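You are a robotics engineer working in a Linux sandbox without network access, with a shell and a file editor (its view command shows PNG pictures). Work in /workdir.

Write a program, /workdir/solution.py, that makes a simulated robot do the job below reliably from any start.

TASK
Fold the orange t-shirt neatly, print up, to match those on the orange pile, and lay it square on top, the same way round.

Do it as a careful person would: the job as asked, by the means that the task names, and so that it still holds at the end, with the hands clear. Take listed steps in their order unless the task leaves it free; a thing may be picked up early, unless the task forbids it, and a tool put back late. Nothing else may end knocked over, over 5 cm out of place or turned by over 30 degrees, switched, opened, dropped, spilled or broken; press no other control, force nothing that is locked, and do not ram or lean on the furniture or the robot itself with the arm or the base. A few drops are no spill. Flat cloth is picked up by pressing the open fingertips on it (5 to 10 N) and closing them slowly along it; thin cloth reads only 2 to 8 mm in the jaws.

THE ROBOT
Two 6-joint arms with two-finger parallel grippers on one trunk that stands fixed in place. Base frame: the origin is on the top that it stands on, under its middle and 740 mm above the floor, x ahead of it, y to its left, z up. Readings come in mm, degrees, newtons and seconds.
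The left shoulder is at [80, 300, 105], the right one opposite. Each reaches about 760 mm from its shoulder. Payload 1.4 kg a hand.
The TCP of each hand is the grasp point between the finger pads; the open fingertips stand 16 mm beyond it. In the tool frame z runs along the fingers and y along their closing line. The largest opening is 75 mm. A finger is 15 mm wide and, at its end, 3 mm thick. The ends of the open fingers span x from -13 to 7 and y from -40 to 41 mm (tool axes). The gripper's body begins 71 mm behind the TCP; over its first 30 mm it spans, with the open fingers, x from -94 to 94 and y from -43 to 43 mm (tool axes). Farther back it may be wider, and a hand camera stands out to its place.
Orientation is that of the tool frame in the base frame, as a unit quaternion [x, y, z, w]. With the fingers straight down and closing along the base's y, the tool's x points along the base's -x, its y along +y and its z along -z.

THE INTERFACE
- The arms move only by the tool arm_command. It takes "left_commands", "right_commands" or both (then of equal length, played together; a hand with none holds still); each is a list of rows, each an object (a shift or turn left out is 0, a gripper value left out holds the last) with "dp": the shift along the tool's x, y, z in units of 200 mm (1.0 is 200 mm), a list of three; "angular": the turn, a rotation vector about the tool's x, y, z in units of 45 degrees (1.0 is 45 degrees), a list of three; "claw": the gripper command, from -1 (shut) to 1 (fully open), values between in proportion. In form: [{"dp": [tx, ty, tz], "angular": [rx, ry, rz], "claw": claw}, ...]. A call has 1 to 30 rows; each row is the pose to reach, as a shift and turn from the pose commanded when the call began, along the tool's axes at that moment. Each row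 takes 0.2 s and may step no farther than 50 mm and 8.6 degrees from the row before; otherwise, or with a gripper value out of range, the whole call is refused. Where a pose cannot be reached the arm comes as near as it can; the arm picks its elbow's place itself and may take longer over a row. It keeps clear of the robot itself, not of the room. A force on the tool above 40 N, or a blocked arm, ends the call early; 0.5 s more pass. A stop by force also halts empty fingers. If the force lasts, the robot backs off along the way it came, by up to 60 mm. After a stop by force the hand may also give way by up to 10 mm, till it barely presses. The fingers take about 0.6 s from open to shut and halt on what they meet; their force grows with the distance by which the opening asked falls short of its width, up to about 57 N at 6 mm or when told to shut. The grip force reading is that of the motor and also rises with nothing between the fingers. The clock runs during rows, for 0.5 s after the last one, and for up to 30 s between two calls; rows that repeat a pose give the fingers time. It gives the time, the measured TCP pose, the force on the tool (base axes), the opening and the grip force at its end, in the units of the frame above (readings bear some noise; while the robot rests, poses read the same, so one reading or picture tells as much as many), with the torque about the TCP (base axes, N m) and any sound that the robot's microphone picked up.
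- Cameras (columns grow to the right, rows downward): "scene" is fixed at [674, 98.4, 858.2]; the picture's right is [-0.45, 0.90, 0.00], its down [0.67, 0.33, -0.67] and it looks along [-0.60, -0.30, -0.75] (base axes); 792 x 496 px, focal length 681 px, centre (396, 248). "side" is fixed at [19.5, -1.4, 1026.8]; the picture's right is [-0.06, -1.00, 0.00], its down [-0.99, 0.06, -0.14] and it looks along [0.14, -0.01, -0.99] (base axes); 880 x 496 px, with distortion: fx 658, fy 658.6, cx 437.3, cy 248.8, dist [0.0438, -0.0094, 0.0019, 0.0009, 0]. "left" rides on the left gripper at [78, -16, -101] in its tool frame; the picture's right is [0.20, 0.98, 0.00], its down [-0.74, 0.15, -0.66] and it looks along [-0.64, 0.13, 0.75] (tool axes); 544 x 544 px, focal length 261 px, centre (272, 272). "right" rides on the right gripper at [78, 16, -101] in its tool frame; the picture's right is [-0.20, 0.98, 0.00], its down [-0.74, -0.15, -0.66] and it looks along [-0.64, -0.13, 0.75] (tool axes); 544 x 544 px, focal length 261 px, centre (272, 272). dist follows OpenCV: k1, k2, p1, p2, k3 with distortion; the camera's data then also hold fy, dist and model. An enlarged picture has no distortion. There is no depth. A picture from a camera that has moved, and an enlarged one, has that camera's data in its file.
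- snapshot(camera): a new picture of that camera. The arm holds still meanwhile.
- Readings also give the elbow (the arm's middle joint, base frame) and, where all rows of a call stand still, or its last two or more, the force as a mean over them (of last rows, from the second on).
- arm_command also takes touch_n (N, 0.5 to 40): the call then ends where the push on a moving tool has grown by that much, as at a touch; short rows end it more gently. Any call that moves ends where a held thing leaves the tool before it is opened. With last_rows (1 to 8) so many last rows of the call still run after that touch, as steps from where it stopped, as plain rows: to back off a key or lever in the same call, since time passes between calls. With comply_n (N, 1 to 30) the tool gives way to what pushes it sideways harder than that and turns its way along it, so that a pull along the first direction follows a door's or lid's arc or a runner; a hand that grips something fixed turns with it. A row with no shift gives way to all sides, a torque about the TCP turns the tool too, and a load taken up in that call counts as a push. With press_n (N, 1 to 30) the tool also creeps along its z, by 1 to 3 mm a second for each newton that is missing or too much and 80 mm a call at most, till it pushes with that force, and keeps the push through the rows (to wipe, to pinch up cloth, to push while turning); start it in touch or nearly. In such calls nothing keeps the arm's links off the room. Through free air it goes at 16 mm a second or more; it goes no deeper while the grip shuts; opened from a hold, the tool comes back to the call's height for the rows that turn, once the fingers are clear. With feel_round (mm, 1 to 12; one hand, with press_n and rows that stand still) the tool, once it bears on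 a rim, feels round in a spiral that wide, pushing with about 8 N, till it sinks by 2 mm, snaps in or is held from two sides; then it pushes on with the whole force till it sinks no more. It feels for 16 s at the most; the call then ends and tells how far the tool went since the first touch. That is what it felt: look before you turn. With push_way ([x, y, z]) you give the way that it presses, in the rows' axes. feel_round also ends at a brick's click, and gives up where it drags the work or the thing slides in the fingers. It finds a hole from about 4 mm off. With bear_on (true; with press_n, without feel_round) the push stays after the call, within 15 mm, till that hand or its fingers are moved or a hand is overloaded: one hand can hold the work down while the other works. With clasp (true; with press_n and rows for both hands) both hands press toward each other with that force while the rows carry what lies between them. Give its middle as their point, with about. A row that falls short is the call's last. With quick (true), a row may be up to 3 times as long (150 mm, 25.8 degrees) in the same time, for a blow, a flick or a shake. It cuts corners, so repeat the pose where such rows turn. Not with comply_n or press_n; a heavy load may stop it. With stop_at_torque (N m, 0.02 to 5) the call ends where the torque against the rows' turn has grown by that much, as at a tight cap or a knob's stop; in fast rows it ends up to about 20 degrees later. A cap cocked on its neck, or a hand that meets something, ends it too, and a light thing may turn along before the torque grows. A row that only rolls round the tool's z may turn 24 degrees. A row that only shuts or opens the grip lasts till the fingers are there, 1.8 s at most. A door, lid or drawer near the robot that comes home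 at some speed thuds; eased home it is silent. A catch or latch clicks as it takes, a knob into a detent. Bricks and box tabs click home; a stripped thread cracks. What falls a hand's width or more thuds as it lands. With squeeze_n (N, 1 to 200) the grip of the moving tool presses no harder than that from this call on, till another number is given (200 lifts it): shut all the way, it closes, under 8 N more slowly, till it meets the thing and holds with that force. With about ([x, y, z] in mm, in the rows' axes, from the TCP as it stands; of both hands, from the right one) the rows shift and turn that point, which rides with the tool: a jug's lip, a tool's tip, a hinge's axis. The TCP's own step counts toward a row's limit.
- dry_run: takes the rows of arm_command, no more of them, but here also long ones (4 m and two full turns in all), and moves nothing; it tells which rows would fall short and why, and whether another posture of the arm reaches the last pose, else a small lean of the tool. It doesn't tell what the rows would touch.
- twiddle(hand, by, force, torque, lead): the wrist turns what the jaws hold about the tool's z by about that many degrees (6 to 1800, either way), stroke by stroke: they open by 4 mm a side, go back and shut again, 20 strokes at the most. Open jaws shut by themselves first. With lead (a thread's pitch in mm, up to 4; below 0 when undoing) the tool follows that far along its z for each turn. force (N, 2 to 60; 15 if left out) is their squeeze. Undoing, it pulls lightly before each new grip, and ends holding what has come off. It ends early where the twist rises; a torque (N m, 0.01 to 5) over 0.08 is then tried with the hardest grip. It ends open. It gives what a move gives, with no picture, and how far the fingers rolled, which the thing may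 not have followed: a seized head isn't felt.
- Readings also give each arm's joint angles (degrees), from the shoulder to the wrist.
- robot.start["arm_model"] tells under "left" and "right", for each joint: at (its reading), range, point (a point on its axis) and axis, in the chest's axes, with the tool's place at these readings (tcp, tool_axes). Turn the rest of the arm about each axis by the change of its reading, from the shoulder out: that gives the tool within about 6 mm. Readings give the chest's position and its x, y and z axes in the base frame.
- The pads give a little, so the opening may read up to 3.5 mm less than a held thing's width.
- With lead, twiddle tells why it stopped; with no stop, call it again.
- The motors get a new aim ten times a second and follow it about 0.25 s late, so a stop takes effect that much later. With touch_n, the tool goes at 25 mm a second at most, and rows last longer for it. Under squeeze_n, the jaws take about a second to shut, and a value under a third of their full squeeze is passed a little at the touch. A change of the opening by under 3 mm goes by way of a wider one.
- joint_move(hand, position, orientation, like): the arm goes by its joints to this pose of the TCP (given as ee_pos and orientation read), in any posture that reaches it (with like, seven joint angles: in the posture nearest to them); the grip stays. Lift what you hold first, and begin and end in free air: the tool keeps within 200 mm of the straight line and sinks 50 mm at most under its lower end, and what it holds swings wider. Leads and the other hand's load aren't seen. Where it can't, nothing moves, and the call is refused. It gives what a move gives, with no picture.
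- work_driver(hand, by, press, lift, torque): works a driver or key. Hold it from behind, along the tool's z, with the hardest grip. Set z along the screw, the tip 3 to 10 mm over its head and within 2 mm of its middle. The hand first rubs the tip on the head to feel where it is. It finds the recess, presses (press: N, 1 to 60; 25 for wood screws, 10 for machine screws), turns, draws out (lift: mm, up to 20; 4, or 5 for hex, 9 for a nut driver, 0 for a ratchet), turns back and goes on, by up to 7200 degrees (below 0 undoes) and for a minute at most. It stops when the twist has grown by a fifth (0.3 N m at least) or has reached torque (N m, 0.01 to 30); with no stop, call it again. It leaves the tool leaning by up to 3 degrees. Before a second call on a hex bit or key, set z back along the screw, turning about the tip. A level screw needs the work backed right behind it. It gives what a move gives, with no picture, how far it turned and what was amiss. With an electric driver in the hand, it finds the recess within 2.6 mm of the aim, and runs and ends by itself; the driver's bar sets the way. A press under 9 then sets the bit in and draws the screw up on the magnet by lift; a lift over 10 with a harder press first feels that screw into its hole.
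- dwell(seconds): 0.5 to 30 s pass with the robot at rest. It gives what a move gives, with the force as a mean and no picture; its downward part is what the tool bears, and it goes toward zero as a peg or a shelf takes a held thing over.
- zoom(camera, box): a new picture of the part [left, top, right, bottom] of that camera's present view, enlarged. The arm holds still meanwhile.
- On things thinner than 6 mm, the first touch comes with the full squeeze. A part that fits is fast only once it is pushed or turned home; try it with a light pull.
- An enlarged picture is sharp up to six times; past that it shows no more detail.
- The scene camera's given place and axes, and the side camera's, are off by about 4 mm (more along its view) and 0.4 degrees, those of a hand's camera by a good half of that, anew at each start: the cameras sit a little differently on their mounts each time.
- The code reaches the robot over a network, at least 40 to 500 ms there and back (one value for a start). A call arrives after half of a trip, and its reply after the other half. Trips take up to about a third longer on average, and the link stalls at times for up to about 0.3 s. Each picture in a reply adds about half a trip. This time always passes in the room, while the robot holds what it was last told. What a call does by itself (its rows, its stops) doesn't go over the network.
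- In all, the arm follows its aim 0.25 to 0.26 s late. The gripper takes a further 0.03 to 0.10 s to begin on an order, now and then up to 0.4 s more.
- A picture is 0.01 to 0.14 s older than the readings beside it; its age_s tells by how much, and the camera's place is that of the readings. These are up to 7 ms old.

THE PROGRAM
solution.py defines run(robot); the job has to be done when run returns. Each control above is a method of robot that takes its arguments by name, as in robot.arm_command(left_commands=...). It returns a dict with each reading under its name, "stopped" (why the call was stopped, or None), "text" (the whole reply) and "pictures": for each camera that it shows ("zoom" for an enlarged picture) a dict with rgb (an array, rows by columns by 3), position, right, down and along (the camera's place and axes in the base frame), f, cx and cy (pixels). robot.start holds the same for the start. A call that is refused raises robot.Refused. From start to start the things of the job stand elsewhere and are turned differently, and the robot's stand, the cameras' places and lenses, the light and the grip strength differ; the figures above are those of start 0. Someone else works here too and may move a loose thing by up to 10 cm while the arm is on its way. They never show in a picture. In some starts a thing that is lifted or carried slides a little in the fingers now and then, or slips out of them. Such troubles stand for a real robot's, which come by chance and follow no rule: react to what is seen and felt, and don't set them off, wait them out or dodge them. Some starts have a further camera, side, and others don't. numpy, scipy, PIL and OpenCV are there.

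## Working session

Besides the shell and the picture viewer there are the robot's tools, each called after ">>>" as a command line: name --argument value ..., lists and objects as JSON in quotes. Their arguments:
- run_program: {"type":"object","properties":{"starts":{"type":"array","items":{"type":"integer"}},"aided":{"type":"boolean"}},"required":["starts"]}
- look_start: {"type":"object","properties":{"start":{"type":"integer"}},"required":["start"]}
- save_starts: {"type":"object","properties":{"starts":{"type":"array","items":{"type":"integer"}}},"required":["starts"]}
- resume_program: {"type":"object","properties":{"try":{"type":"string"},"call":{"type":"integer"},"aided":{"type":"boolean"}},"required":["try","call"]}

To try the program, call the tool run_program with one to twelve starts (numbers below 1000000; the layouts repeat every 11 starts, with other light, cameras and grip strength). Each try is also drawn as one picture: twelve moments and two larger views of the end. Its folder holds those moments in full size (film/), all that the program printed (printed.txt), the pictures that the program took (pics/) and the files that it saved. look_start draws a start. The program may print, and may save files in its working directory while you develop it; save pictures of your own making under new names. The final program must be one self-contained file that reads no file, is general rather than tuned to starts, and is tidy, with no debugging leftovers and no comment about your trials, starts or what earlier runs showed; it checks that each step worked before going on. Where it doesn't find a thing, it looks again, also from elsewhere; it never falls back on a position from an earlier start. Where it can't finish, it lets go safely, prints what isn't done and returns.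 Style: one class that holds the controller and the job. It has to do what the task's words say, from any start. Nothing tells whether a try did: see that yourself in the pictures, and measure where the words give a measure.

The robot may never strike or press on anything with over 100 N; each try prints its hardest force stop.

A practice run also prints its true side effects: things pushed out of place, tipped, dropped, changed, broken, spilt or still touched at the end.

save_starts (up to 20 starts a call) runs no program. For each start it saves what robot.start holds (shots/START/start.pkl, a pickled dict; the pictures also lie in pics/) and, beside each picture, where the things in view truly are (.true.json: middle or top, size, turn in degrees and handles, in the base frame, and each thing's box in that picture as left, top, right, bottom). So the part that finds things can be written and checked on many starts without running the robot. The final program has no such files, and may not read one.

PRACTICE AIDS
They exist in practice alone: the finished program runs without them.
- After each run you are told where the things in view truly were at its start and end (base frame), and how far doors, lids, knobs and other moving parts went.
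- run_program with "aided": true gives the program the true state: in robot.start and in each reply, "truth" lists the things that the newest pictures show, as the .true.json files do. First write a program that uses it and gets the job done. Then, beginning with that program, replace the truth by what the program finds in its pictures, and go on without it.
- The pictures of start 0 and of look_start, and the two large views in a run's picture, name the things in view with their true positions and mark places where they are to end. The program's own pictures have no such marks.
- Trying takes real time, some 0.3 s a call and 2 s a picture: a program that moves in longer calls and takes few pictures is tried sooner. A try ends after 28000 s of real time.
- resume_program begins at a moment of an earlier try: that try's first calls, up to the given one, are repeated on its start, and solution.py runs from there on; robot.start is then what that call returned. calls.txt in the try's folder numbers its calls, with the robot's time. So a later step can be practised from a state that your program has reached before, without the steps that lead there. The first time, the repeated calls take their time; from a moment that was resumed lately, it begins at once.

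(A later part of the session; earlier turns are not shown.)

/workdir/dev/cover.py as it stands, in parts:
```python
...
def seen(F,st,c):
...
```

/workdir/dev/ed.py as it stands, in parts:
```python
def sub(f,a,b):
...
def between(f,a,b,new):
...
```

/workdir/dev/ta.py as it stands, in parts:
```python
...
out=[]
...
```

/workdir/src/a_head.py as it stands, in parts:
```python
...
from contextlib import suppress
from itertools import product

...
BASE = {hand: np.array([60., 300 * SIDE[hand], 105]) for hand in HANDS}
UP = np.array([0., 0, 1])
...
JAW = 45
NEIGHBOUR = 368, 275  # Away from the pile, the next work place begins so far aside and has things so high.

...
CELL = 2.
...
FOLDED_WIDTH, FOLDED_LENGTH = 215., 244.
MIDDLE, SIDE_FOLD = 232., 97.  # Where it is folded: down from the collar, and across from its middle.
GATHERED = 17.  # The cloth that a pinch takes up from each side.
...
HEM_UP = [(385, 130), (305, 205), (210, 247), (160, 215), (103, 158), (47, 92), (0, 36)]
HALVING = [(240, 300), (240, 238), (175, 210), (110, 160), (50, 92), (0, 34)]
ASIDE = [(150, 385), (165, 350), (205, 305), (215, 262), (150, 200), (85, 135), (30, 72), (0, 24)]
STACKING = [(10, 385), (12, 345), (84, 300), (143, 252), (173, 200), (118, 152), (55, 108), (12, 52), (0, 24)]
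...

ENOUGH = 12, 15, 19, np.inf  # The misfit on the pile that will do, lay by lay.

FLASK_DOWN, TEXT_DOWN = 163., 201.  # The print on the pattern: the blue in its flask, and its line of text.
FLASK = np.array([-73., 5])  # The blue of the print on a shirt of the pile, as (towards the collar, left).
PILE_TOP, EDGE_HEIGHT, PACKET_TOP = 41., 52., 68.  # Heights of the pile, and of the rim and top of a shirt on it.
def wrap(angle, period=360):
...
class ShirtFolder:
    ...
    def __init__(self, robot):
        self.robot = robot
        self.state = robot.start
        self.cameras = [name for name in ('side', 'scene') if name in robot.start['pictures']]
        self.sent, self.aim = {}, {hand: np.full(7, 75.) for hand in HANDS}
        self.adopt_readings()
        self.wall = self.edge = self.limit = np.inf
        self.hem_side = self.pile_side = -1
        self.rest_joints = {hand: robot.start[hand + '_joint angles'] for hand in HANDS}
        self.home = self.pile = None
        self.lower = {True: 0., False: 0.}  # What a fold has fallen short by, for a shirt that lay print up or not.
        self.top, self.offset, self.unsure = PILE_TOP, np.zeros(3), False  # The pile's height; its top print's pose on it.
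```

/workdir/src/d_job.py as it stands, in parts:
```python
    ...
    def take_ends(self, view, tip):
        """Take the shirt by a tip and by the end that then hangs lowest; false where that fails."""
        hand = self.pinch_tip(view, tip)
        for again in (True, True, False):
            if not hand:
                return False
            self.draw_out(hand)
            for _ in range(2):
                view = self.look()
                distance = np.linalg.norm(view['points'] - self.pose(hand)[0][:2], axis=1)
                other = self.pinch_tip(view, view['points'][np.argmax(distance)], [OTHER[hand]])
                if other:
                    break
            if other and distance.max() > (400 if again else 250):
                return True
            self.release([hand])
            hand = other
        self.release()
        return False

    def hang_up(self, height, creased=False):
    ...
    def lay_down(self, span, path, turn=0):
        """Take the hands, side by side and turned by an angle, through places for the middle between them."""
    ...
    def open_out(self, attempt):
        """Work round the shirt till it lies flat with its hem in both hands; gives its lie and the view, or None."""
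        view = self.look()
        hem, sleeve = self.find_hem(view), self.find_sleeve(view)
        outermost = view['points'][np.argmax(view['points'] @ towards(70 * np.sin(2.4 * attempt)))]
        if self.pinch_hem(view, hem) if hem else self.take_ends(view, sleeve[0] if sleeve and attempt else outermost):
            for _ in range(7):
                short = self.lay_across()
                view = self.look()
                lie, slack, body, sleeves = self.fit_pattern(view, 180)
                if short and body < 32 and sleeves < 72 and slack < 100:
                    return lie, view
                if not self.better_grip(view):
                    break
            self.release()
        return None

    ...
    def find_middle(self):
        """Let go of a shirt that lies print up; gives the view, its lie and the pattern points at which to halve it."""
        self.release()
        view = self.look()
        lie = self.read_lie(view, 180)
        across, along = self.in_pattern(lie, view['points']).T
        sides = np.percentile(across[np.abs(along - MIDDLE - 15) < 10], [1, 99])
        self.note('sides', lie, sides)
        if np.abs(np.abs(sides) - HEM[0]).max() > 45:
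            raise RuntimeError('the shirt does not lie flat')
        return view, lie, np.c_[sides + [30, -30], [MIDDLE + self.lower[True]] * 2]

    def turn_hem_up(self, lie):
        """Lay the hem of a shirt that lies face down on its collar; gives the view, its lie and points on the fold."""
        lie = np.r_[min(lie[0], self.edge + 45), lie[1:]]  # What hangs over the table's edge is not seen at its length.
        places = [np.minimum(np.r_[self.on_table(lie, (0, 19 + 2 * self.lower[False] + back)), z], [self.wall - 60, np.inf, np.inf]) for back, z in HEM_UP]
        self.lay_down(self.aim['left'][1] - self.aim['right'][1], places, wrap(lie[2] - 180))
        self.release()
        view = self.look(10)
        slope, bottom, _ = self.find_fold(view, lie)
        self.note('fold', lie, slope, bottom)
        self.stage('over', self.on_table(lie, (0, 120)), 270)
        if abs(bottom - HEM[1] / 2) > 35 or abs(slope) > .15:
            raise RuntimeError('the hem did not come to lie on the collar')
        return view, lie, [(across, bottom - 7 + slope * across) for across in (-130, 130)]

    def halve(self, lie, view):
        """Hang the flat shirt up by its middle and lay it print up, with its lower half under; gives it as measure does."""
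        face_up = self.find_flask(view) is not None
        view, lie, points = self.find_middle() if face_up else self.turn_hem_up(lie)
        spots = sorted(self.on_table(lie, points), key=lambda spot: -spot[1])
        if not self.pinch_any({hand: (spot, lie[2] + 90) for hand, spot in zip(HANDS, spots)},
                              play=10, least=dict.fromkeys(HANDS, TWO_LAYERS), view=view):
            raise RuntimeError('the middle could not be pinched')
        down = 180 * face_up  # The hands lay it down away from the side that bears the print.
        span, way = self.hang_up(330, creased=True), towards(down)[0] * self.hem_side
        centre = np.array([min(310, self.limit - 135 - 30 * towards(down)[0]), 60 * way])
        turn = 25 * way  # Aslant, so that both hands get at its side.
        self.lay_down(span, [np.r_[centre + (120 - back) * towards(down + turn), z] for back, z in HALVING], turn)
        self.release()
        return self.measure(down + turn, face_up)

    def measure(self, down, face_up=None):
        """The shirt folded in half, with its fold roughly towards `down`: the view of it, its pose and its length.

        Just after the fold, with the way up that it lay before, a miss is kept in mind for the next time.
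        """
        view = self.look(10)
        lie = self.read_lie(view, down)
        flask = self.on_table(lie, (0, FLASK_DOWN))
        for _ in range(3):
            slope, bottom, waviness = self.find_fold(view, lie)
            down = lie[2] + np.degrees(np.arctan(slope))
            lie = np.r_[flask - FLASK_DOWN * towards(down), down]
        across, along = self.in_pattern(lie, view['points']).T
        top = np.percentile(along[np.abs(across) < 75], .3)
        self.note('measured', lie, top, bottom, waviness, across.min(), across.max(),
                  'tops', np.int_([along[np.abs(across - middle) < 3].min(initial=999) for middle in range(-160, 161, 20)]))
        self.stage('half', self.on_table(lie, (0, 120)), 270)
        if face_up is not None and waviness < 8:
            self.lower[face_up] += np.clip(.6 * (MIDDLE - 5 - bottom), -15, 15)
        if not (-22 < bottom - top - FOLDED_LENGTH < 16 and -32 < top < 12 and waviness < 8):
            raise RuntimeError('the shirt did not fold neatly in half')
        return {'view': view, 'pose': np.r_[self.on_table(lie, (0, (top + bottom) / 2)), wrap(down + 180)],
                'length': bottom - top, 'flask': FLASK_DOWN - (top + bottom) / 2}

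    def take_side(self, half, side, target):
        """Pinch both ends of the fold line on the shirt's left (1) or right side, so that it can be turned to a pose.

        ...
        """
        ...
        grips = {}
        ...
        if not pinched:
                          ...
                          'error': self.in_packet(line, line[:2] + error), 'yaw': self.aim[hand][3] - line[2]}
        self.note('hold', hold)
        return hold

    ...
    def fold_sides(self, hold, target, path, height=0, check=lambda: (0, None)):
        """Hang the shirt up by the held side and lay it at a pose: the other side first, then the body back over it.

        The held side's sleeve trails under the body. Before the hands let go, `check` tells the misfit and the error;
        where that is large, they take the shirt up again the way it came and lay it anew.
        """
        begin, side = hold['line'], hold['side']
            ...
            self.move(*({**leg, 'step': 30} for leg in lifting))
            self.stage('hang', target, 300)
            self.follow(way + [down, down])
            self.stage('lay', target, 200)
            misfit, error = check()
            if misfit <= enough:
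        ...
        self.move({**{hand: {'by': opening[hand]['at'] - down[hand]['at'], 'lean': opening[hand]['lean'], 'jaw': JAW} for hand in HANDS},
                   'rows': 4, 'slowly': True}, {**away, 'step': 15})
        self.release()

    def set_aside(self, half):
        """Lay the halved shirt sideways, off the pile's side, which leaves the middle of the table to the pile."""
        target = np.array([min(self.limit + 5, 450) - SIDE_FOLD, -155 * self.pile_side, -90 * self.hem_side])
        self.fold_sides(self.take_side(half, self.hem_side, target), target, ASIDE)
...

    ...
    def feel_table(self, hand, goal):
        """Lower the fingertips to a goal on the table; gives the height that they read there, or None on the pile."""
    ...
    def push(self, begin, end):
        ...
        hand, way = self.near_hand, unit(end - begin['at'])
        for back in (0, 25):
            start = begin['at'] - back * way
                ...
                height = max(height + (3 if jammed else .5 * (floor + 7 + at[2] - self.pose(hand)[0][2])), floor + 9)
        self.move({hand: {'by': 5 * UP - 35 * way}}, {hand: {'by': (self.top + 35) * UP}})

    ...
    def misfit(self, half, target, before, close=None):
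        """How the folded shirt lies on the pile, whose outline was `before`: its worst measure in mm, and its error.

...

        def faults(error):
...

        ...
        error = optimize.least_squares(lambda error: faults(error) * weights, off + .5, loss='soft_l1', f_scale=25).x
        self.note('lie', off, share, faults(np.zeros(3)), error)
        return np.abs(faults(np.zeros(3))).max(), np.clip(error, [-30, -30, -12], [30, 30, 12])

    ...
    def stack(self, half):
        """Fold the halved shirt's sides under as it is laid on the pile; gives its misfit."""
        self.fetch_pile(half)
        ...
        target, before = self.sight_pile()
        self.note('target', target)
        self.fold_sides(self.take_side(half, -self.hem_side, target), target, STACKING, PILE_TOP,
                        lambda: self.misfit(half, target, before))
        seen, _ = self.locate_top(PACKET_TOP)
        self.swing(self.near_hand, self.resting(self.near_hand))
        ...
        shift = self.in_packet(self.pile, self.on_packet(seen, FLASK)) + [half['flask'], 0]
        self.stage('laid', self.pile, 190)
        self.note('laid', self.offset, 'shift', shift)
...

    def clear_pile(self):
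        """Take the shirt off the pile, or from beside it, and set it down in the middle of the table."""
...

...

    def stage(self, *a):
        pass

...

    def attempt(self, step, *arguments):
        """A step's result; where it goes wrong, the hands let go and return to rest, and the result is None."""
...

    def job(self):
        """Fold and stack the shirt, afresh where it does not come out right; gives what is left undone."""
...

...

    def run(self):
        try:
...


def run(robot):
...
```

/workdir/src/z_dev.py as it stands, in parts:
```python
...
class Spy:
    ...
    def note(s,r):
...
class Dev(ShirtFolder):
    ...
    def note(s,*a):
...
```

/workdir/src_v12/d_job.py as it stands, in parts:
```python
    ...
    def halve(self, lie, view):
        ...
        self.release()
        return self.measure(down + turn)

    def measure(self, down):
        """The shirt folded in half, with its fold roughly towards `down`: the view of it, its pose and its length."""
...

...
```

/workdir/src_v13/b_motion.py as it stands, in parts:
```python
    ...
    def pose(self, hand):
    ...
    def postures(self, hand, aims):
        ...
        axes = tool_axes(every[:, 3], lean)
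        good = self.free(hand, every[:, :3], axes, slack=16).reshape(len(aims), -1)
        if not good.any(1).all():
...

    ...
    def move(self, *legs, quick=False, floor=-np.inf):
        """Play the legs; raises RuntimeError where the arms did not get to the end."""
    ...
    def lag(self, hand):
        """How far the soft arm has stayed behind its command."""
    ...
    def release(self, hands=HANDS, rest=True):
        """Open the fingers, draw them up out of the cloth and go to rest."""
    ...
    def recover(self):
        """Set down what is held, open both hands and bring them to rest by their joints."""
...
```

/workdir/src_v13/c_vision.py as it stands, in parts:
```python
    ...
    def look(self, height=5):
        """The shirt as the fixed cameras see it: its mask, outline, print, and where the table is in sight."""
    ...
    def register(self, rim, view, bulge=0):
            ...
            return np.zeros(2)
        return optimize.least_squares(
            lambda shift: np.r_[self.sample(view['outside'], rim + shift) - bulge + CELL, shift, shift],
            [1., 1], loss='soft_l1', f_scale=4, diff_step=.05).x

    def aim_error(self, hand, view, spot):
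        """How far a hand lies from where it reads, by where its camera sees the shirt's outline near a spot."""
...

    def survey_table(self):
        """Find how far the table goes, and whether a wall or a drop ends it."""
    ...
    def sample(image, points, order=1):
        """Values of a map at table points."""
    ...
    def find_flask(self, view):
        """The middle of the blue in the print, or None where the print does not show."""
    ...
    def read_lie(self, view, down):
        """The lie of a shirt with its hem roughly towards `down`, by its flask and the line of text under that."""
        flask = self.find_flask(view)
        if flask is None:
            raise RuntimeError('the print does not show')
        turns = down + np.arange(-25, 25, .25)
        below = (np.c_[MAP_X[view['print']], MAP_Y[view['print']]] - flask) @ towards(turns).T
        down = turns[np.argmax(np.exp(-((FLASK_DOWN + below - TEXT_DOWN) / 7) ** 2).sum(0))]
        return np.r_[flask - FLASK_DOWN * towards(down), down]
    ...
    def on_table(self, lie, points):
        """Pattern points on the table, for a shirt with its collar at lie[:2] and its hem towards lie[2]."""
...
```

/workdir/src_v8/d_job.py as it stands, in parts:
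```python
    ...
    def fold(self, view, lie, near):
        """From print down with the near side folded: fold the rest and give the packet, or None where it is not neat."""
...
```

```bash
cd /workdir; cp -r src src_v14; d=$(ls -d runs/038_start53); ls $d | head -20; head -c 1500 $d/calls.txt; ls $d/pics | wc -l; cat $d/printed.txt; cat dev/mock.py | head -60
```

```text
a111.jpg
a111.pkl
a112.jpg
a112.pkl
a131.jpg
a131.pkl
a132.jpg
a132.pkl
a215.jpg
a215.pkl
a216.jpg
a216.pkl
calls.txt
film
film.png
h012.jpg
h012.pkl
h158.jpg
h158.pkl
h160.jpg
1 1.4 s arm_command
2 2.5 s arm_command
3 3.9 s arm_command
4 5.1 s arm_command
5 6.2 s joint_move
6 7.3 s joint_move
7 7.4 s snapshot
8 7.6 s snapshot
9 7.8 s snapshot
10 8.0 s snapshot
11 12.6 s arm_command
12 12.7 s snapshot
13 17.3 s arm_command
14 17.4 s snapshot
15 17.5 s snapshot
16 17.8 s dry_run
17 20.2 s arm_command
18 25.2 s arm_command
19 28.8 s arm_command
20 31.1 s arm_command
21 35.9 s arm_command
22 36.0 s snapshot
23 36.1 s snapshot
24 36.4 s dry_run
25 39.6 s arm_command
26 44.5 s arm_command
27 46.3 s arm_command
28 46.4 s dry_run
29 48.8 s arm_command
30 52.6 s arm_command
31 54.9 s arm_command
32 59.8 s arm_command
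33 59.9 s snapshot
34 60.0 s snapshot
35 60.4 s dry_run
36 63.6 s arm_command
37 68.4 s arm_command
38 72.8 s arm_command
39 73.7 s arm_command
40 75.3 s arm_command
41 79.8 s arm_command
42 79.9 s snapshot
43 80.0 s snapshot
44 82.5 s arm_command
45 82.6 s dry_run
46 83.8 s arm_command
47 83.9 s dry_run
48 86.3 s arm_command
49 91.9 s arm_command
50 92.1 s dry_run
51 96.1 s arm_command
52 96.9 s arm_command
53 97.8 s arm_command
54 99.5 s arm_command
55 104.1 s arm_command
56 104.2 s snapshot
57 104.4 s snapshot
58 106.4 s arm_command
59 106.5 s dry_run
60 107.7 s arm_command
61 107.8 s dry_run
62 109.7 s arm_command
63 114.2 s arm_command
64 114.3 s dry_run
65 118.7 s arm_command
66 119.5 s arm_command
67 120.3 s arm_command
68 121.2 s arm_command
69 122.6 s arm_command
70 127.1 s arm_command
71 127.2 s snapshot
72 127.3 s snapshot
73 129.4 s192
lie 14 [13  1  0]
lie 10 [3 4 3]
lie 7 [2 0 0]
lie 7 [1 1 0]
lie 22 [ 5 20  6]
misfit 22.0 at 461
t 545.5
The shirt lies folded on its pile.
"""kinematic stand-in: checks reach and arm-to-arm gaps of every planned move"""
import os,sys,pickle,numpy as np
exec(''.join(open('/workdir/src/'+f).read() for f in ('a_head.py','b_motion.py','c_vision.py','d_job.py')))
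class R:
    Refused=KeyError
    def __init__(s,st): s.start=st; s.p={h:(np.array(st[h+'_ee_pos']),Rotation.from_quat(st[h+'_orientation']).as_matrix()) for h in HANDS}; s.t=0; s.span=500; s.verbose=True
    def dry_run(s,**k):
        n=len(next(iter(k.values()))); B={}
        for h in HANDS:
            p,A=s.p[h]; rows=k.get(h+'_commands',[dict(dp=[0,0,0],angular=[0,0,0])]*n)
            B[h]=solve_arm(h,np.array([p+A@np.array(r['dp'])*200 for r in rows]),np.array([A@Rotation.from_rotvec(np.radians(np.array(r['angular'])*45)).as_matrix() for r in rows]))[1]
        gap=min((cdist(l[:,:3],r[:,:3])-l[:,3:]-r[:,3]).min() for l,r in zip(B['left'],B['right']))
        if gap<15: print('   DRY short',int(gap))
        return dict(text='ok' if gap>=15 else 'short')
    def joint_move(s,hand,position,orientation,like):
        print('   JOINT MOVE'); s.p[hand]=(np.array(position,float),Rotation.from_quat(orientation).as_matrix()); return s.out
    def arm_command(s,quick=False,**k):
        P={h:[s.p[h]] for h in HANDS}; n=len(next(iter(k.values())))
        for h in HANDS:
            p,A=s.p[h]
            for i in range(n):
                r=k[h+'_commands'][i] if h+'_commands' in k else dict(dp=[0,0,0],angular=[0,0,0])
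                q=(p+A@np.array(r['dp'])*200,A@Rotation.from_rotvec(np.radians(np.array(r['angular'])*45)).as_matrix())
                d=np.linalg.norm(q[0]-P[h][-1][0]); a=np.degrees(Rotation.from_matrix(q[1]@P[h][-1][1].T).magnitude())
                assert d<=50*(3 if quick else 1) and a<=8.6*(3 if quick else 1),(d,a)
                P[h].append(q)
            s.p[h]=P[h][-1]
        B={h:solve_arm(h,np.array([a for a,b in P[h]]),np.array([b for a,b in P[h]])) for h in HANDS}
        gap=[(cdist(l[:,:3],r[:,:3])-l[:,3:]-r[:,3]).min() for l,r in zip(B['left'][1],B['right'][1])]
        kk=np.argmin(gap); l,r=B['left'][1][kk],B['right'][1][kk]; D=cdist(l[:,:3],r[:,:3])-l[:,3:]-r[:,3]; ij=np.unravel_index(D.argmin(),D.shape); NM=['up']*5+['fore']*6+['wr0','motor','wr','wr2']+['rail']*2+['body']*2+['cam0','cam']+['fin']*2
        pair=(NM[ij[0]],np.int_(l[ij[0],:3]).tolist(),NM[ij[1]],np.int_(r[ij[1],:3]).tolist()) if min(gap)<25 else ''
        low=min((B[h][1][:,:-2,2]-B[h][1][:,:-2,3]).min() for h in HANDS)
        s.t+=n*.2+.8; fr=sys._getframe(2).f_code.co_name
        tilt={h:int(np.degrees(np.arccos(np.clip(-s.p[h][1][2,2],-1,1)))) for h in HANDS}
        if s.verbose or min(gap)<25 or low<-15 or not all(B[h][0].all() for h in HANDS): print(' ',fr,n,'gap %.0f@%d low %.0f'%(min(gap),np.argmin(gap),low),'bad',[int((~B[h][0]).sum()) for h in HANDS],*[(np.int_(s.p[h][0]).tolist(),tilt[h]) for h in HANDS],pair)
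        out=dict(stopped=None,text='')
        for h in HANDS: out.update({h+'_ee_pos':s.p[h][0],h+'_orientation':Rotation.from_matrix(s.p[h][1]).as_quat(),h+'_grip_width':6.6})
        d=out['left_ee_pos'][1]-out['right_ee_pos'][1]
        if fr=='hang_up' and d>s.span: out['left_ee_pos']=out['left_ee_pos']-[0,(d-s.span)/2,0]; out['right_ee_pos']=out['right_ee_pos']+[0,(d-s.span)/2,0]
        s.out=out; return out
def poly(P):
    m=np.zeros(MAP_X.shape,'u1'); cv2.fillPoly(m,[np.int32(np.c_[(860-P[:,1])/2,(680-P[:,0])/2].round())],1); mask=m>0
    b=max(cv2.findContours(m,cv2.RETR_EXTERNAL,cv2.CHAIN_APPROX_NONE)[0],key=len)[:,0]; b=np.c_[MAP_X[b[:,1],0],MAP_Y[0,b[:,0]]]
    return dict(height=5,mask=mask,seen=np.ones_like(mask),outline=resample(ndimage.gaussian_filter1d(b,1.2,axis=0,mode='wrap'),4),points=np.c_[MAP_X[mask],MAP_Y[mask]],print=np.zeros(3),outside=CELL*(ndimage.distance_transform_edt(~mask)-ndimage.distance_transform_edt(mask)))
full=np.vstack([PATTERN[::-1]*[-1,1],PATTERN]); clip=lambda lo,hi,b=999:np.c_[np.clip(full[:,0],lo,hi),np.minimum(full[:,1],b)]
PILES=[(450,np.inf,(205,520,180)),(550,550,(106,-549,30)),(600,600,(123,-561,3)),(600,600,(192,-582,-13)),(497,np.inf,(271,509,182)),(600,600,(187,-554,31)),(600,600,(207,-536,16)),(600,600,(240,-520,-1)),(600,600,(176,-505,17)),(600,600,(111,-567,-20)),(600,600,(180,-536,30))]
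def make(edge,wall,verbose,side=-1):
    r=R(pickle.load(open('/workdir/shots/0/start.pkl','rb'))); r.verbose=verbose; F=ShirtFolder(r); F.edge=edge; F.wall=wall; F.limit=min(edge-12,wall-56); F.hem_side=side; 
    F.aim_error=lambda *a:np.zeros(2); F.rim=lambda *a:np.zeros((0,2)); F.snapshot=lambda c:0; F.move({h:F.resting(h) for h in HANDS}); return r,F
def front(edge,wall,verbose,along):
    r,F=make(edge,wall,verbose,int(os.environ.get('SIDE',1))); F.pile_side=1 if wall>1e4 else -1; F.look=lambda *a:poly(F.on_table(np.array([340,250,-90.]),clip(-105,105))); side=F.hem_side
    def hold(a,b,span):
        r.span=span; assert F.pinch_any({'left':a,'right':b}); print('lay',F.lay_across())
    hold(([310,290],-90),([300,-150],90),520); F.release(rest=False); hold(([F.limit-10,150],-135),([F.limit-10,-150],135),340)
    lie=np.array([545,0,180.-9*side]); lie[:2]=np.array([115,0])-HEM[1]*towards(lie[2])*.97
    v=poly(F.on_table(lie,full)); lie=F.fit_pattern(v,180-9*side,True); print(lie); r.span=414
    assert F.turn_sideways(v,lie[0])
    near=np.clip(F.limit-330,155,185)
    lie=np.array([near+100,-(240+near/2-42)*side,side*93.]); v=poly(F.on_table(lie,clip(-107,999))); print(lie,F.fit_pattern(v,90*side,False))
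    F.turn_over(v,lie); lie[2]=side*90; v=poly(F.on_table(lie,clip(-102,999))); F.fold_far_side(v,lie,np.array([102,94]))
```

```bash
cd /workdir; cat > /tmp/e1.py <<'EOF'
exec(open('/workdir/dev/ed.py').read())
# A
sub('a_head.py','HALVING = [(240, 300), (240, 238), (175, 210), (110, 160), (50, 92), (0, 34)]','HALVING = [(265, 300), (265, 245), (195, 215), (125, 162), (58, 92), (0, 32)]')
sub('a_head.py','MIDDLE, SIDE_FOLD = 232., 97.','MIDDLE, SIDE_FOLD = 227., 97.')
sub('a_head.py',"""        self.lower = {True: 0., False: 0.}  # What a fold has fallen short by, for a shirt that lay print up or not.
        self.top, self.offset, self.unsure = PILE_TOP, np.zeros(3), False  # The pile's height; its top print's pose on it.
""","""        self.top, self.offset = PILE_TOP, np.zeros(3)  # The pile's height, and the pose of its top print on it.
        self.unsure = False  # Whether the pile may have moved since it was last seen.
        self.floors = []  # The heights at which the fingertips have felt the table.
        self.face_up = True  # How the shirt lay when it was last spread out.
        self.lower = {True: 0., False: 0.}  # For each way up, how much lower than usual to fold it.
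""")
sub('a_head.py',"""ENOUGH = 12, 15, 19, np.inf  # The misfit on the pile that will do, lay by lay.
""","""ENOUGH = 12, 15, 19, np.inf  # The misfit on the pile that will do, lay by lay.
PATIENCE = 1000  # After so many seconds the folding is not begun anew.
""")
sub('a_head.py','from itertools import product','from itertools import count, product')
# B
sub('a_head.py','NEIGHBOUR = 368, 275','NEIGHBOUR = 350, 285')
sub('b_motion.py','axes, slack=16)','axes, slack=8)')
sub('d_job.py','-155 * self.pile_side, -90','-140 * self.pile_side, -90')
# F + slack
sub('d_job.py',"""gives its lie and the view, or None.\"\"\"
        view = self.look()
        hem,""","""gives its lie and slack, or None.\"\"\"
        view = self.look()
        hem,""")
sub('d_job.py',"""                if short and body < 32 and sleeves < 72 and slack < 100:
                    return lie, view
""","""                flask = self.find_flask(view)
                self.face_up = flask is not None
                upright = self.face_up and np.linalg.norm(flask - self.on_table(lie, (0, FLASK_DOWN + 18))) < 45
                if short and body < 32 and slack < 100 and (upright or sleeves < 72):
                    return lie, slack
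""")
sub('d_job.py',"        self.note('sides', lie, sides)\n","")
between('d_job.py',"    def turn_hem_up(","        self.release()\n        view = self.look(10)\n        slope",'''    def turn_hem_up(self, lie, slack):
        """Lay the hem of a shirt that lies face down on its collar; gives the view, its lie and points on the fold."""
        lie = np.r_[min(lie[0], self.edge + 45), lie[1:]]  # What hangs over the table's edge is not seen at its length.
        end = 19 + 2 * self.lower[False] + np.clip(slack - 45, 0, 35)  # A slack shirt's collar is dragged along.
        places = [np.minimum(np.r_[self.on_table(lie, (0, end + back)), z], [self.wall - 60, np.inf, np.inf])
                  for back, z in HEM_UP]
        self.lay_down(self.aim['left'][1] - self.aim['right'][1], places, wrap(lie[2] - 180))
''')
sub('d_job.py',"""        self.note('fold', lie, slope, bottom)
        self.stage('over', self.on_table(lie, (0, 120)), 270)
""","")
sub('d_job.py',"def halve(self, lie, view):","def halve(self, lie, slack):")
sub('d_job.py',"""        face_up = self.find_flask(view) is not None
        view, lie, points = self.find_middle() if face_up else self.turn_hem_up(lie)
""","""        view, lie, points = self.find_middle() if self.face_up else self.turn_hem_up(lie, slack)
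""")
sub('d_job.py',"down = 180 * face_up  #","down = 180 * self.face_up  #")
sub('d_job.py',"return self.measure(down + turn, face_up)","return self.measure(down + turn)")
sub('d_job.py',"def measure(self, down, face_up=None):","def measure(self, down):")
sub('d_job.py',"Just after the fold, with the way up that it lay before, a miss is kept in mind for the next time.","Where the fold has missed its place, that is kept in mind for the next time.")
between('d_job.py',"        self.note('measured'","            raise RuntimeError('the shirt did not fold neatly in half')",'''        if not (-22 < bottom - top - FOLDED_LENGTH < 16 and -32 < top < 12 and waviness < 8):
            if waviness < 8:
                self.lower[self.face_up] += np.clip((MIDDLE - bottom) / 2, -12, 12)
''')
sub('d_job.py',"        self.note('hold', hold)\n","")
sub('d_job.py',"            self.stage('hang', target, 300)\n","")
sub('d_job.py',"            self.stage('lay', target, 200)\n","")
sub('d_job.py',"""        where that is large, they take the shirt up again the way it came and lay it anew.
""","""        where that is large, they take the shirt up again the way it came and lay it anew. Gives the last misfit.
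""")
sub('d_job.py',"""                   'rows': 4, 'slowly': True}, {**away, 'step': 15})
        self.release()
""","""                   'rows': 4, 'slowly': True}, {**away, 'step': 15})
        self.release()
        return misfit
""")
sub('d_job.py',"        self.note('lie', off, share, faults(np.zeros(3)), error)\n","")
sub('d_job.py',"        self.note('target', target)\n","")
sub('d_job.py','as it is laid on the pile; gives its misfit."""','as it is laid on the pile; true where it then lies square."""')
sub('d_job.py',"""        self.fold_sides(self.take_side(half, -self.hem_side, target), target, STACKING, PILE_TOP,
                        lambda: self.misfit(half, target, before))
""","""        held = self.fold_sides(self.take_side(half, -self.hem_side, target), target, STACKING, PILE_TOP,
                               lambda: self.misfit(half, target, before))
""")
between('d_job.py',"        self.stage('laid'","    def clear_pile",'''        left, _ = self.misfit(half, target, before, np.r_[shift, self.offset[2]])
        return left < (30 if held < 16 else 23)  # The opening fingers may have drawn the pile along with the shirt.

''')
# C
between('d_job.py',"        for back in (0, 25):","        self.move({hand: {'by': 5 * UP - 35 * way}}",'''        for back in (0, 25, 50):
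            start = begin['at'] - back * way
            floor = self.feel_table(hand, {**begin, 'at': start})
            if floor is not None:
                break
        else:
            raise RuntimeError('the fingers came down on the pile')
        self.floors.append(floor)
        floor, bias = (floor + np.median(self.floors)) / 2, 0

        def skimming(at, above):
            sag = max(np.linalg.norm((at - BASE[hand])[:2]) - 275, 0) / 17
            return {hand: {'at': at + (floor + 8.5 + sag + above) * UP}, 'step': 15}

        self.move(skimming(start, 9), skimming(start, 1))
        with suppress(RuntimeError):  # A stroke that is stopped is made up for by the next one.
            for at in np.linspace(start, end + 8 * way, 2 + int(np.linalg.norm(end - start) / 45))[1:]:
                self.move(skimming(at, bias))
                jammed = self.lag(hand) @ way > 28
                bias = np.clip(bias + (3 if jammed else .4 * (floor + 7 + at[2] - self.pose(hand)[0][2])), -2, 6)
''')
# E
between('c_vision.py',"        return optimize.least_squares(\n            lambda shift:","    def aim_error",'''
        def residuals(shift):
            off = self.sample(view['outside'], rim + shift) - bulge + CELL
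            return np.r_[2 * off / (1 + (off / 4) ** 2) ** .25 / np.sqrt(len(rim)), shift / 5]

        return optimize.least_squares(residuals, [1., 1], diff_step=.05).x

''')
# H
between('d_job.py',"    def stage(self, *a):","    def attempt(","")
between('d_job.py',"    def job(self):","    def run(self):",'''    def in_time(self):
        return self.state['clock'] - self.robot.start['clock'] < PATIENCE

    def job(self):
        """Fold and stack the shirt, afresh where it does not come out right; gives what is left undone."""
        self.recover()
        self.survey_table()
        if not any(self.attempt(self.find_pile) for _ in range(2)):
            return 'the pile was not found, so the shirt is not folded'
        for attempt in range(16):
            if not self.in_time():
                break
            half = self.attempt(self.prepare, attempt)
            if not half:
                continue
            square = self.attempt(self.stack, half)
            again = not square and self.in_time()
            if again:
                any(self.attempt(self.clear_pile) for _ in range(3))
            if self.home is not None and not any(self.attempt(self.return_pile) for _ in range(3)):
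                return 'the pile is not back in its place' + ('' if square else ', and the shirt is not square on it')
            if not again:
                return None if square else 'the shirt does not lie square on the pile'
        return 'the shirt could not be folded neatly and is not on the pile'

''')
sub('a_head.py','from itertools import count, product','from itertools import product')
EOF
python3 /tmp/e1.py; grep -n "self.note\|self.stage" src/[a-d]_*.py; python3 dev/ta.py $(ls runs/038_start*/a*.pkl | head -24)
```

```text
(no output)
```

View /workdir/v/m.jpg

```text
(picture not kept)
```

```bash
cd /workdir; sed -i 's/half=F.halve(T\[.lie.\].copy(),None)/F.face_up=bool(down); half=F.halve(T["lie"].copy(),30)/' dev/mockx.py; (ONLY="0 1 2 3 4 5" DOWN="180 0" timeout 550 python3 dev/mockx.py > /tmp/mk1.txt 2>&1 &  ONLY="6 7 8 9 10" DOWN="180 0" timeout 550 python3 dev/mockx.py > /tmp/mk2.txt 2>&1; wait); grep -v "pinch\|push" /tmp/mk1.txt /tmp/mk2.txt -h | cut -c1-210 | head -150
```

```text
== 0 (450, inf, (205, 520, 180)) 180
ERR 
         ~~~~~^^^^^^^^^^^^^^^^^^^^^^^^^^^^^^^^^^^^^^^^^^^^^^^^^^^^^^^^^^^^^^^^^^^^^^^^^^^^^^^^^^^^^^^^^^^^^^^^^^^^^^
  File "/workdir/dev/mockx.py", line 15, in whole
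    r,F=make(edge,wall,verbose); F.limit=edge-(12 if wall>1e4 else 56)
        ~~~~^^^^^^^^^^^^^^^^^^^
  File "<string>", line 49, in make
  File "<string>", line 224, in move
  File "<string>", line 199, in plan
  File "<string>", line 175, in postures
RuntimeError: the left hand cannot reach [372. 311. 198.   3.  -0.  -0.  65.]

== 0 (450, inf, (205, 520, 180)) 0
ERR 
         ~~~~~^^^^^^^^^^^^^^^^^^^^^^^^^^^^^^^^^^^^^^^^^^^^^^^^^^^^^^^^^^^^^^^^^^^^^^^^^^^^^^^^^^^^^^^^^^^^^^^^^^^^^^
  File "/workdir/dev/mockx.py", line 15, in whole
    r,F=make(edge,wall,verbose); F.limit=edge-(12 if wall>1e4 else 56)
        ~~~~^^^^^^^^^^^^^^^^^^^
  File "<string>", line 49, in make
  File "<string>", line 224, in move
  File "<string>", line 199, in plan
  File "<string>", line 175, in postures
RuntimeError: the left hand cannot reach [372. 311. 198.   3.  -0.  -0.  65.]

== 1 (550, 550, (106, -549, 30)) 180
ERR 
         ~~~~~^^^^^^^^^^^^^^^^^^^^^^^^^^^^^^^^^^^^^^^^^^^^^^^^^^^^^^^^^^^^^^^^^^^^^^^^^^^^^^^^^^^^^^^^^^^^^^^^^^^^^^
  File "/workdir/dev/mockx.py", line 15, in whole
    r,F=make(edge,wall,verbose); F.limit=edge-(12 if wall>1e4 else 56)
        ~~~~^^^^^^^^^^^^^^^^^^^
  File "<string>", line 49, in make
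  File "<string>", line 224, in move
  File "<string>", line 199, in plan
  File "<string>", line 175, in postures
RuntimeError: the left hand cannot reach [372. 311. 198.   3.  -0.  -0.  65.]

== 1 (550, 550, (106, -549, 30)) 0
ERR 
         ~~~~~^^^^^^^^^^^^^^^^^^^^^^^^^^^^^^^^^^^^^^^^^^^^^^^^^^^^^^^^^^^^^^^^^^^^^^^^^^^^^^^^^^^^^^^^^^^^^^^^^^^^^^
  File "/workdir/dev/mockx.py", line 15, in whole
    r,F=make(edge,wall,verbose); F.limit=edge-(12 if wall>1e4 else 56)
        ~~~~^^^^^^^^^^^^^^^^^^^
  File "<string>", line 49, in make
  File "<string>", line 224, in move
  File "<string>", line 199, in plan
  File "<string>", line 175, in postures
RuntimeError: the left hand cannot reach [372. 311. 198.   3.  -0.  -0.  65.]

== 2 (600, 600, (123, -561, 3)) 180
ERR 
         ~~~~~^^^^^^^^^^^^^^^^^^^^^^^^^^^^^^^^^^^^^^^^^^^^^^^^^^^^^^^^^^^^^^^^^^^^^^^^^^^^^^^^^^^^^^^^^^^^^^^^^^^^^^
  File "/workdir/dev/mockx.py", line 15, in whole
    r,F=make(edge,wall,verbose); F.limit=edge-(12 if wall>1e4 else 56)
        ~~~~^^^^^^^^^^^^^^^^^^^
  File "<string>", line 49, in make
  File "<string>", line 224, in move
  File "<string>", line 199, in plan
  File "<string>", line 175, in postures
RuntimeError: the left hand cannot reach [372. 311. 198.   3.  -0.  -0.  65.]

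== 2 (600, 600, (123, -561, 3)) 0
ERR 
         ~~~~~^^^^^^^^^^^^^^^^^^^^^^^^^^^^^^^^^^^^^^^^^^^^^^^^^^^^^^^^^^^^^^^^^^^^^^^^^^^^^^^^^^^^^^^^^^^^^^^^^^^^^^
  File "/workdir/dev/mockx.py", line 15, in whole
    r,F=make(edge,wall,verbose); F.limit=edge-(12 if wall>1e4 else 56)
        ~~~~^^^^^^^^^^^^^^^^^^^
  File "<string>", line 49, in make
  File "<string>", line 224, in move
  File "<string>", line 199, in plan
  File "<string>", line 175, in postures
RuntimeError: the left hand cannot reach [372. 311. 198.   3.  -0.  -0.  65.]

== 3 (600, 600, (192, -582, -13)) 180
ERR 
         ~~~~~^^^^^^^^^^^^^^^^^^^^^^^^^^^^^^^^^^^^^^^^^^^^^^^^^^^^^^^^^^^^^^^^^^^^^^^^^^^^^^^^^^^^^^^^^^^^^^^^^^^^^^
  File "/workdir/dev/mockx.py", line 15, in whole
    r,F=make(edge,wall,verbose); F.limit=edge-(12 if wall>1e4 else 56)
        ~~~~^^^^^^^^^^^^^^^^^^^
  File "<string>", line 49, in make
  File "<string>", line 224, in move
  File "<string>", line 199, in plan
  File "<string>", line 175, in postures
RuntimeError: the left hand cannot reach [372. 311. 198.   3.  -0.  -0.  65.]

== 3 (600, 600, (192, -582, -13)) 0
ERR 
         ~~~~~^^^^^^^^^^^^^^^^^^^^^^^^^^^^^^^^^^^^^^^^^^^^^^^^^^^^^^^^^^^^^^^^^^^^^^^^^^^^^^^^^^^^^^^^^^^^^^^^^^^^^^
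  File "/workdir/dev/mockx.py", line 15, in whole
    r,F=make(edge,wall,verbose); F.limit=edge-(12 if wall>1e4 else 56)
        ~~~~^^^^^^^^^^^^^^^^^^^
  File "<string>", line 49, in make
  File "<string>", line 224, in move
  File "<string>", line 199, in plan
  File "<string>", line 175, in postures
RuntimeError: the left hand cannot reach [372. 311. 198.   3.  -0.  -0.  65.]

== 4 (497, inf, (271, 509, 182)) 180
ERR 
         ~~~~~^^^^^^^^^^^^^^^^^^^^^^^^^^^^^^^^^^^^^^^^^^^^^^^^^^^^^^^^^^^^^^^^^^^^^^^^^^^^^^^^^^^^^^^^^^^^^^^^^^^^^^
  File "/workdir/dev/mockx.py", line 15, in whole
    r,F=make(edge,wall,verbose); F.limit=edge-(12 if wall>1e4 else 56)
        ~~~~^^^^^^^^^^^^^^^^^^^
  File "<string>", line 49, in make
  File "<string>", line 224, in move
  File "<string>", line 199, in plan
  File "<string>", line 175, in postures
RuntimeError: the left hand cannot reach [372. 311. 198.   3.  -0.  -0.  65.]

== 4 (497, inf, (271, 509, 182)) 0
ERR 
         ~~~~~^^^^^^^^^^^^^^^^^^^^^^^^^^^^^^^^^^^^^^^^^^^^^^^^^^^^^^^^^^^^^^^^^^^^^^^^^^^^^^^^^^^^^^^^^^^^^^^^^^^^^^
  File "/workdir/dev/mockx.py", line 15, in whole
    r,F=make(edge,wall,verbose); F.limit=edge-(12 if wall>1e4 else 56)
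        ~~~~^^^^^^^^^^^^^^^^^^^
  File "<string>", line 49, in make
  File "<string>", line 224, in move
  File "<string>", line 199, in plan
  File "<string>", line 175, in postures
RuntimeError: the left hand cannot reach [372. 311. 198.   3.  -0.  -0.  65.]

== 5 (600, 600, (187, -554, 31)) 180
ERR 
         ~~~~~^^^^^^^^^^^^^^^^^^^^^^^^^^^^^^^^^^^^^^^^^^^^^^^^^^^^^^^^^^^^^^^^^^^^^^^^^^^^^^^^^^^^^^^^^^^^^^^^^^^^^^
  File "/workdir/dev/mockx.py", line 15, in whole
    r,F=make(edge,wall,verbose); F.limit=edge-(12 if wall>1e4 else 56)
        ~~~~^^^^^^^^^^^^^^^^^^^
  File "<string>", line 49, in make
  File "<string>", line 224, in move
  File "<string>", line 199, in plan
  File "<string>", line 175, in postures
RuntimeError: the left hand cannot reach [372. 311. 198.   3.  -0.  -0.  65.]

== 5 (600, 600, (187, -554, 31)) 0
ERR 
         ~~~~~^^^^^^^^^^^^^^^^^^^^^^^^^^^^^^^^^^^^^^^^^^^^^^^^^^^^^^^^^^^^^^^^^^^^^^^^^^^^^^^^^^^^^^^^^^^^^^^^^^^^^^
  File "/workdir/dev/mockx.py", line 15, in whole
    r,F=make(edge,wall,verbose); F.limit=edge-(12 if wall>1e4 else 56)
        ~~~~^^^^^^^^^^^^^^^^^^^
  File "<string>", line 49, in make
  File "<string>", line 224, in move
  File "<string>", line 199, in plan
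  File "<string>", line 175, in postures
RuntimeError: the left hand cannot reach [372. 311. 198.   3.  -0.  -0.  65.]

== 6 (600, 600, (207, -536, 16)) 180
ERR 
         ~~~~~^^^^^^^^^^^^^^^^^^^^^^^^^^^^^^^^^^^^^^^^^^^^^^^^^^^^^^^^^^^^^^^^^^^^^^^^^^^^^^^^^^^^^^^^^^^^^^^^^^^^^^
  File "/workdir/dev/mockx.py", line 15, in whole
    r,F=make(edge,wall,verbose); F.limit=edge-(12 if wall>1e4 else 56)
        ~~~~^^^^^^^^^^^^^^^^^^^
```

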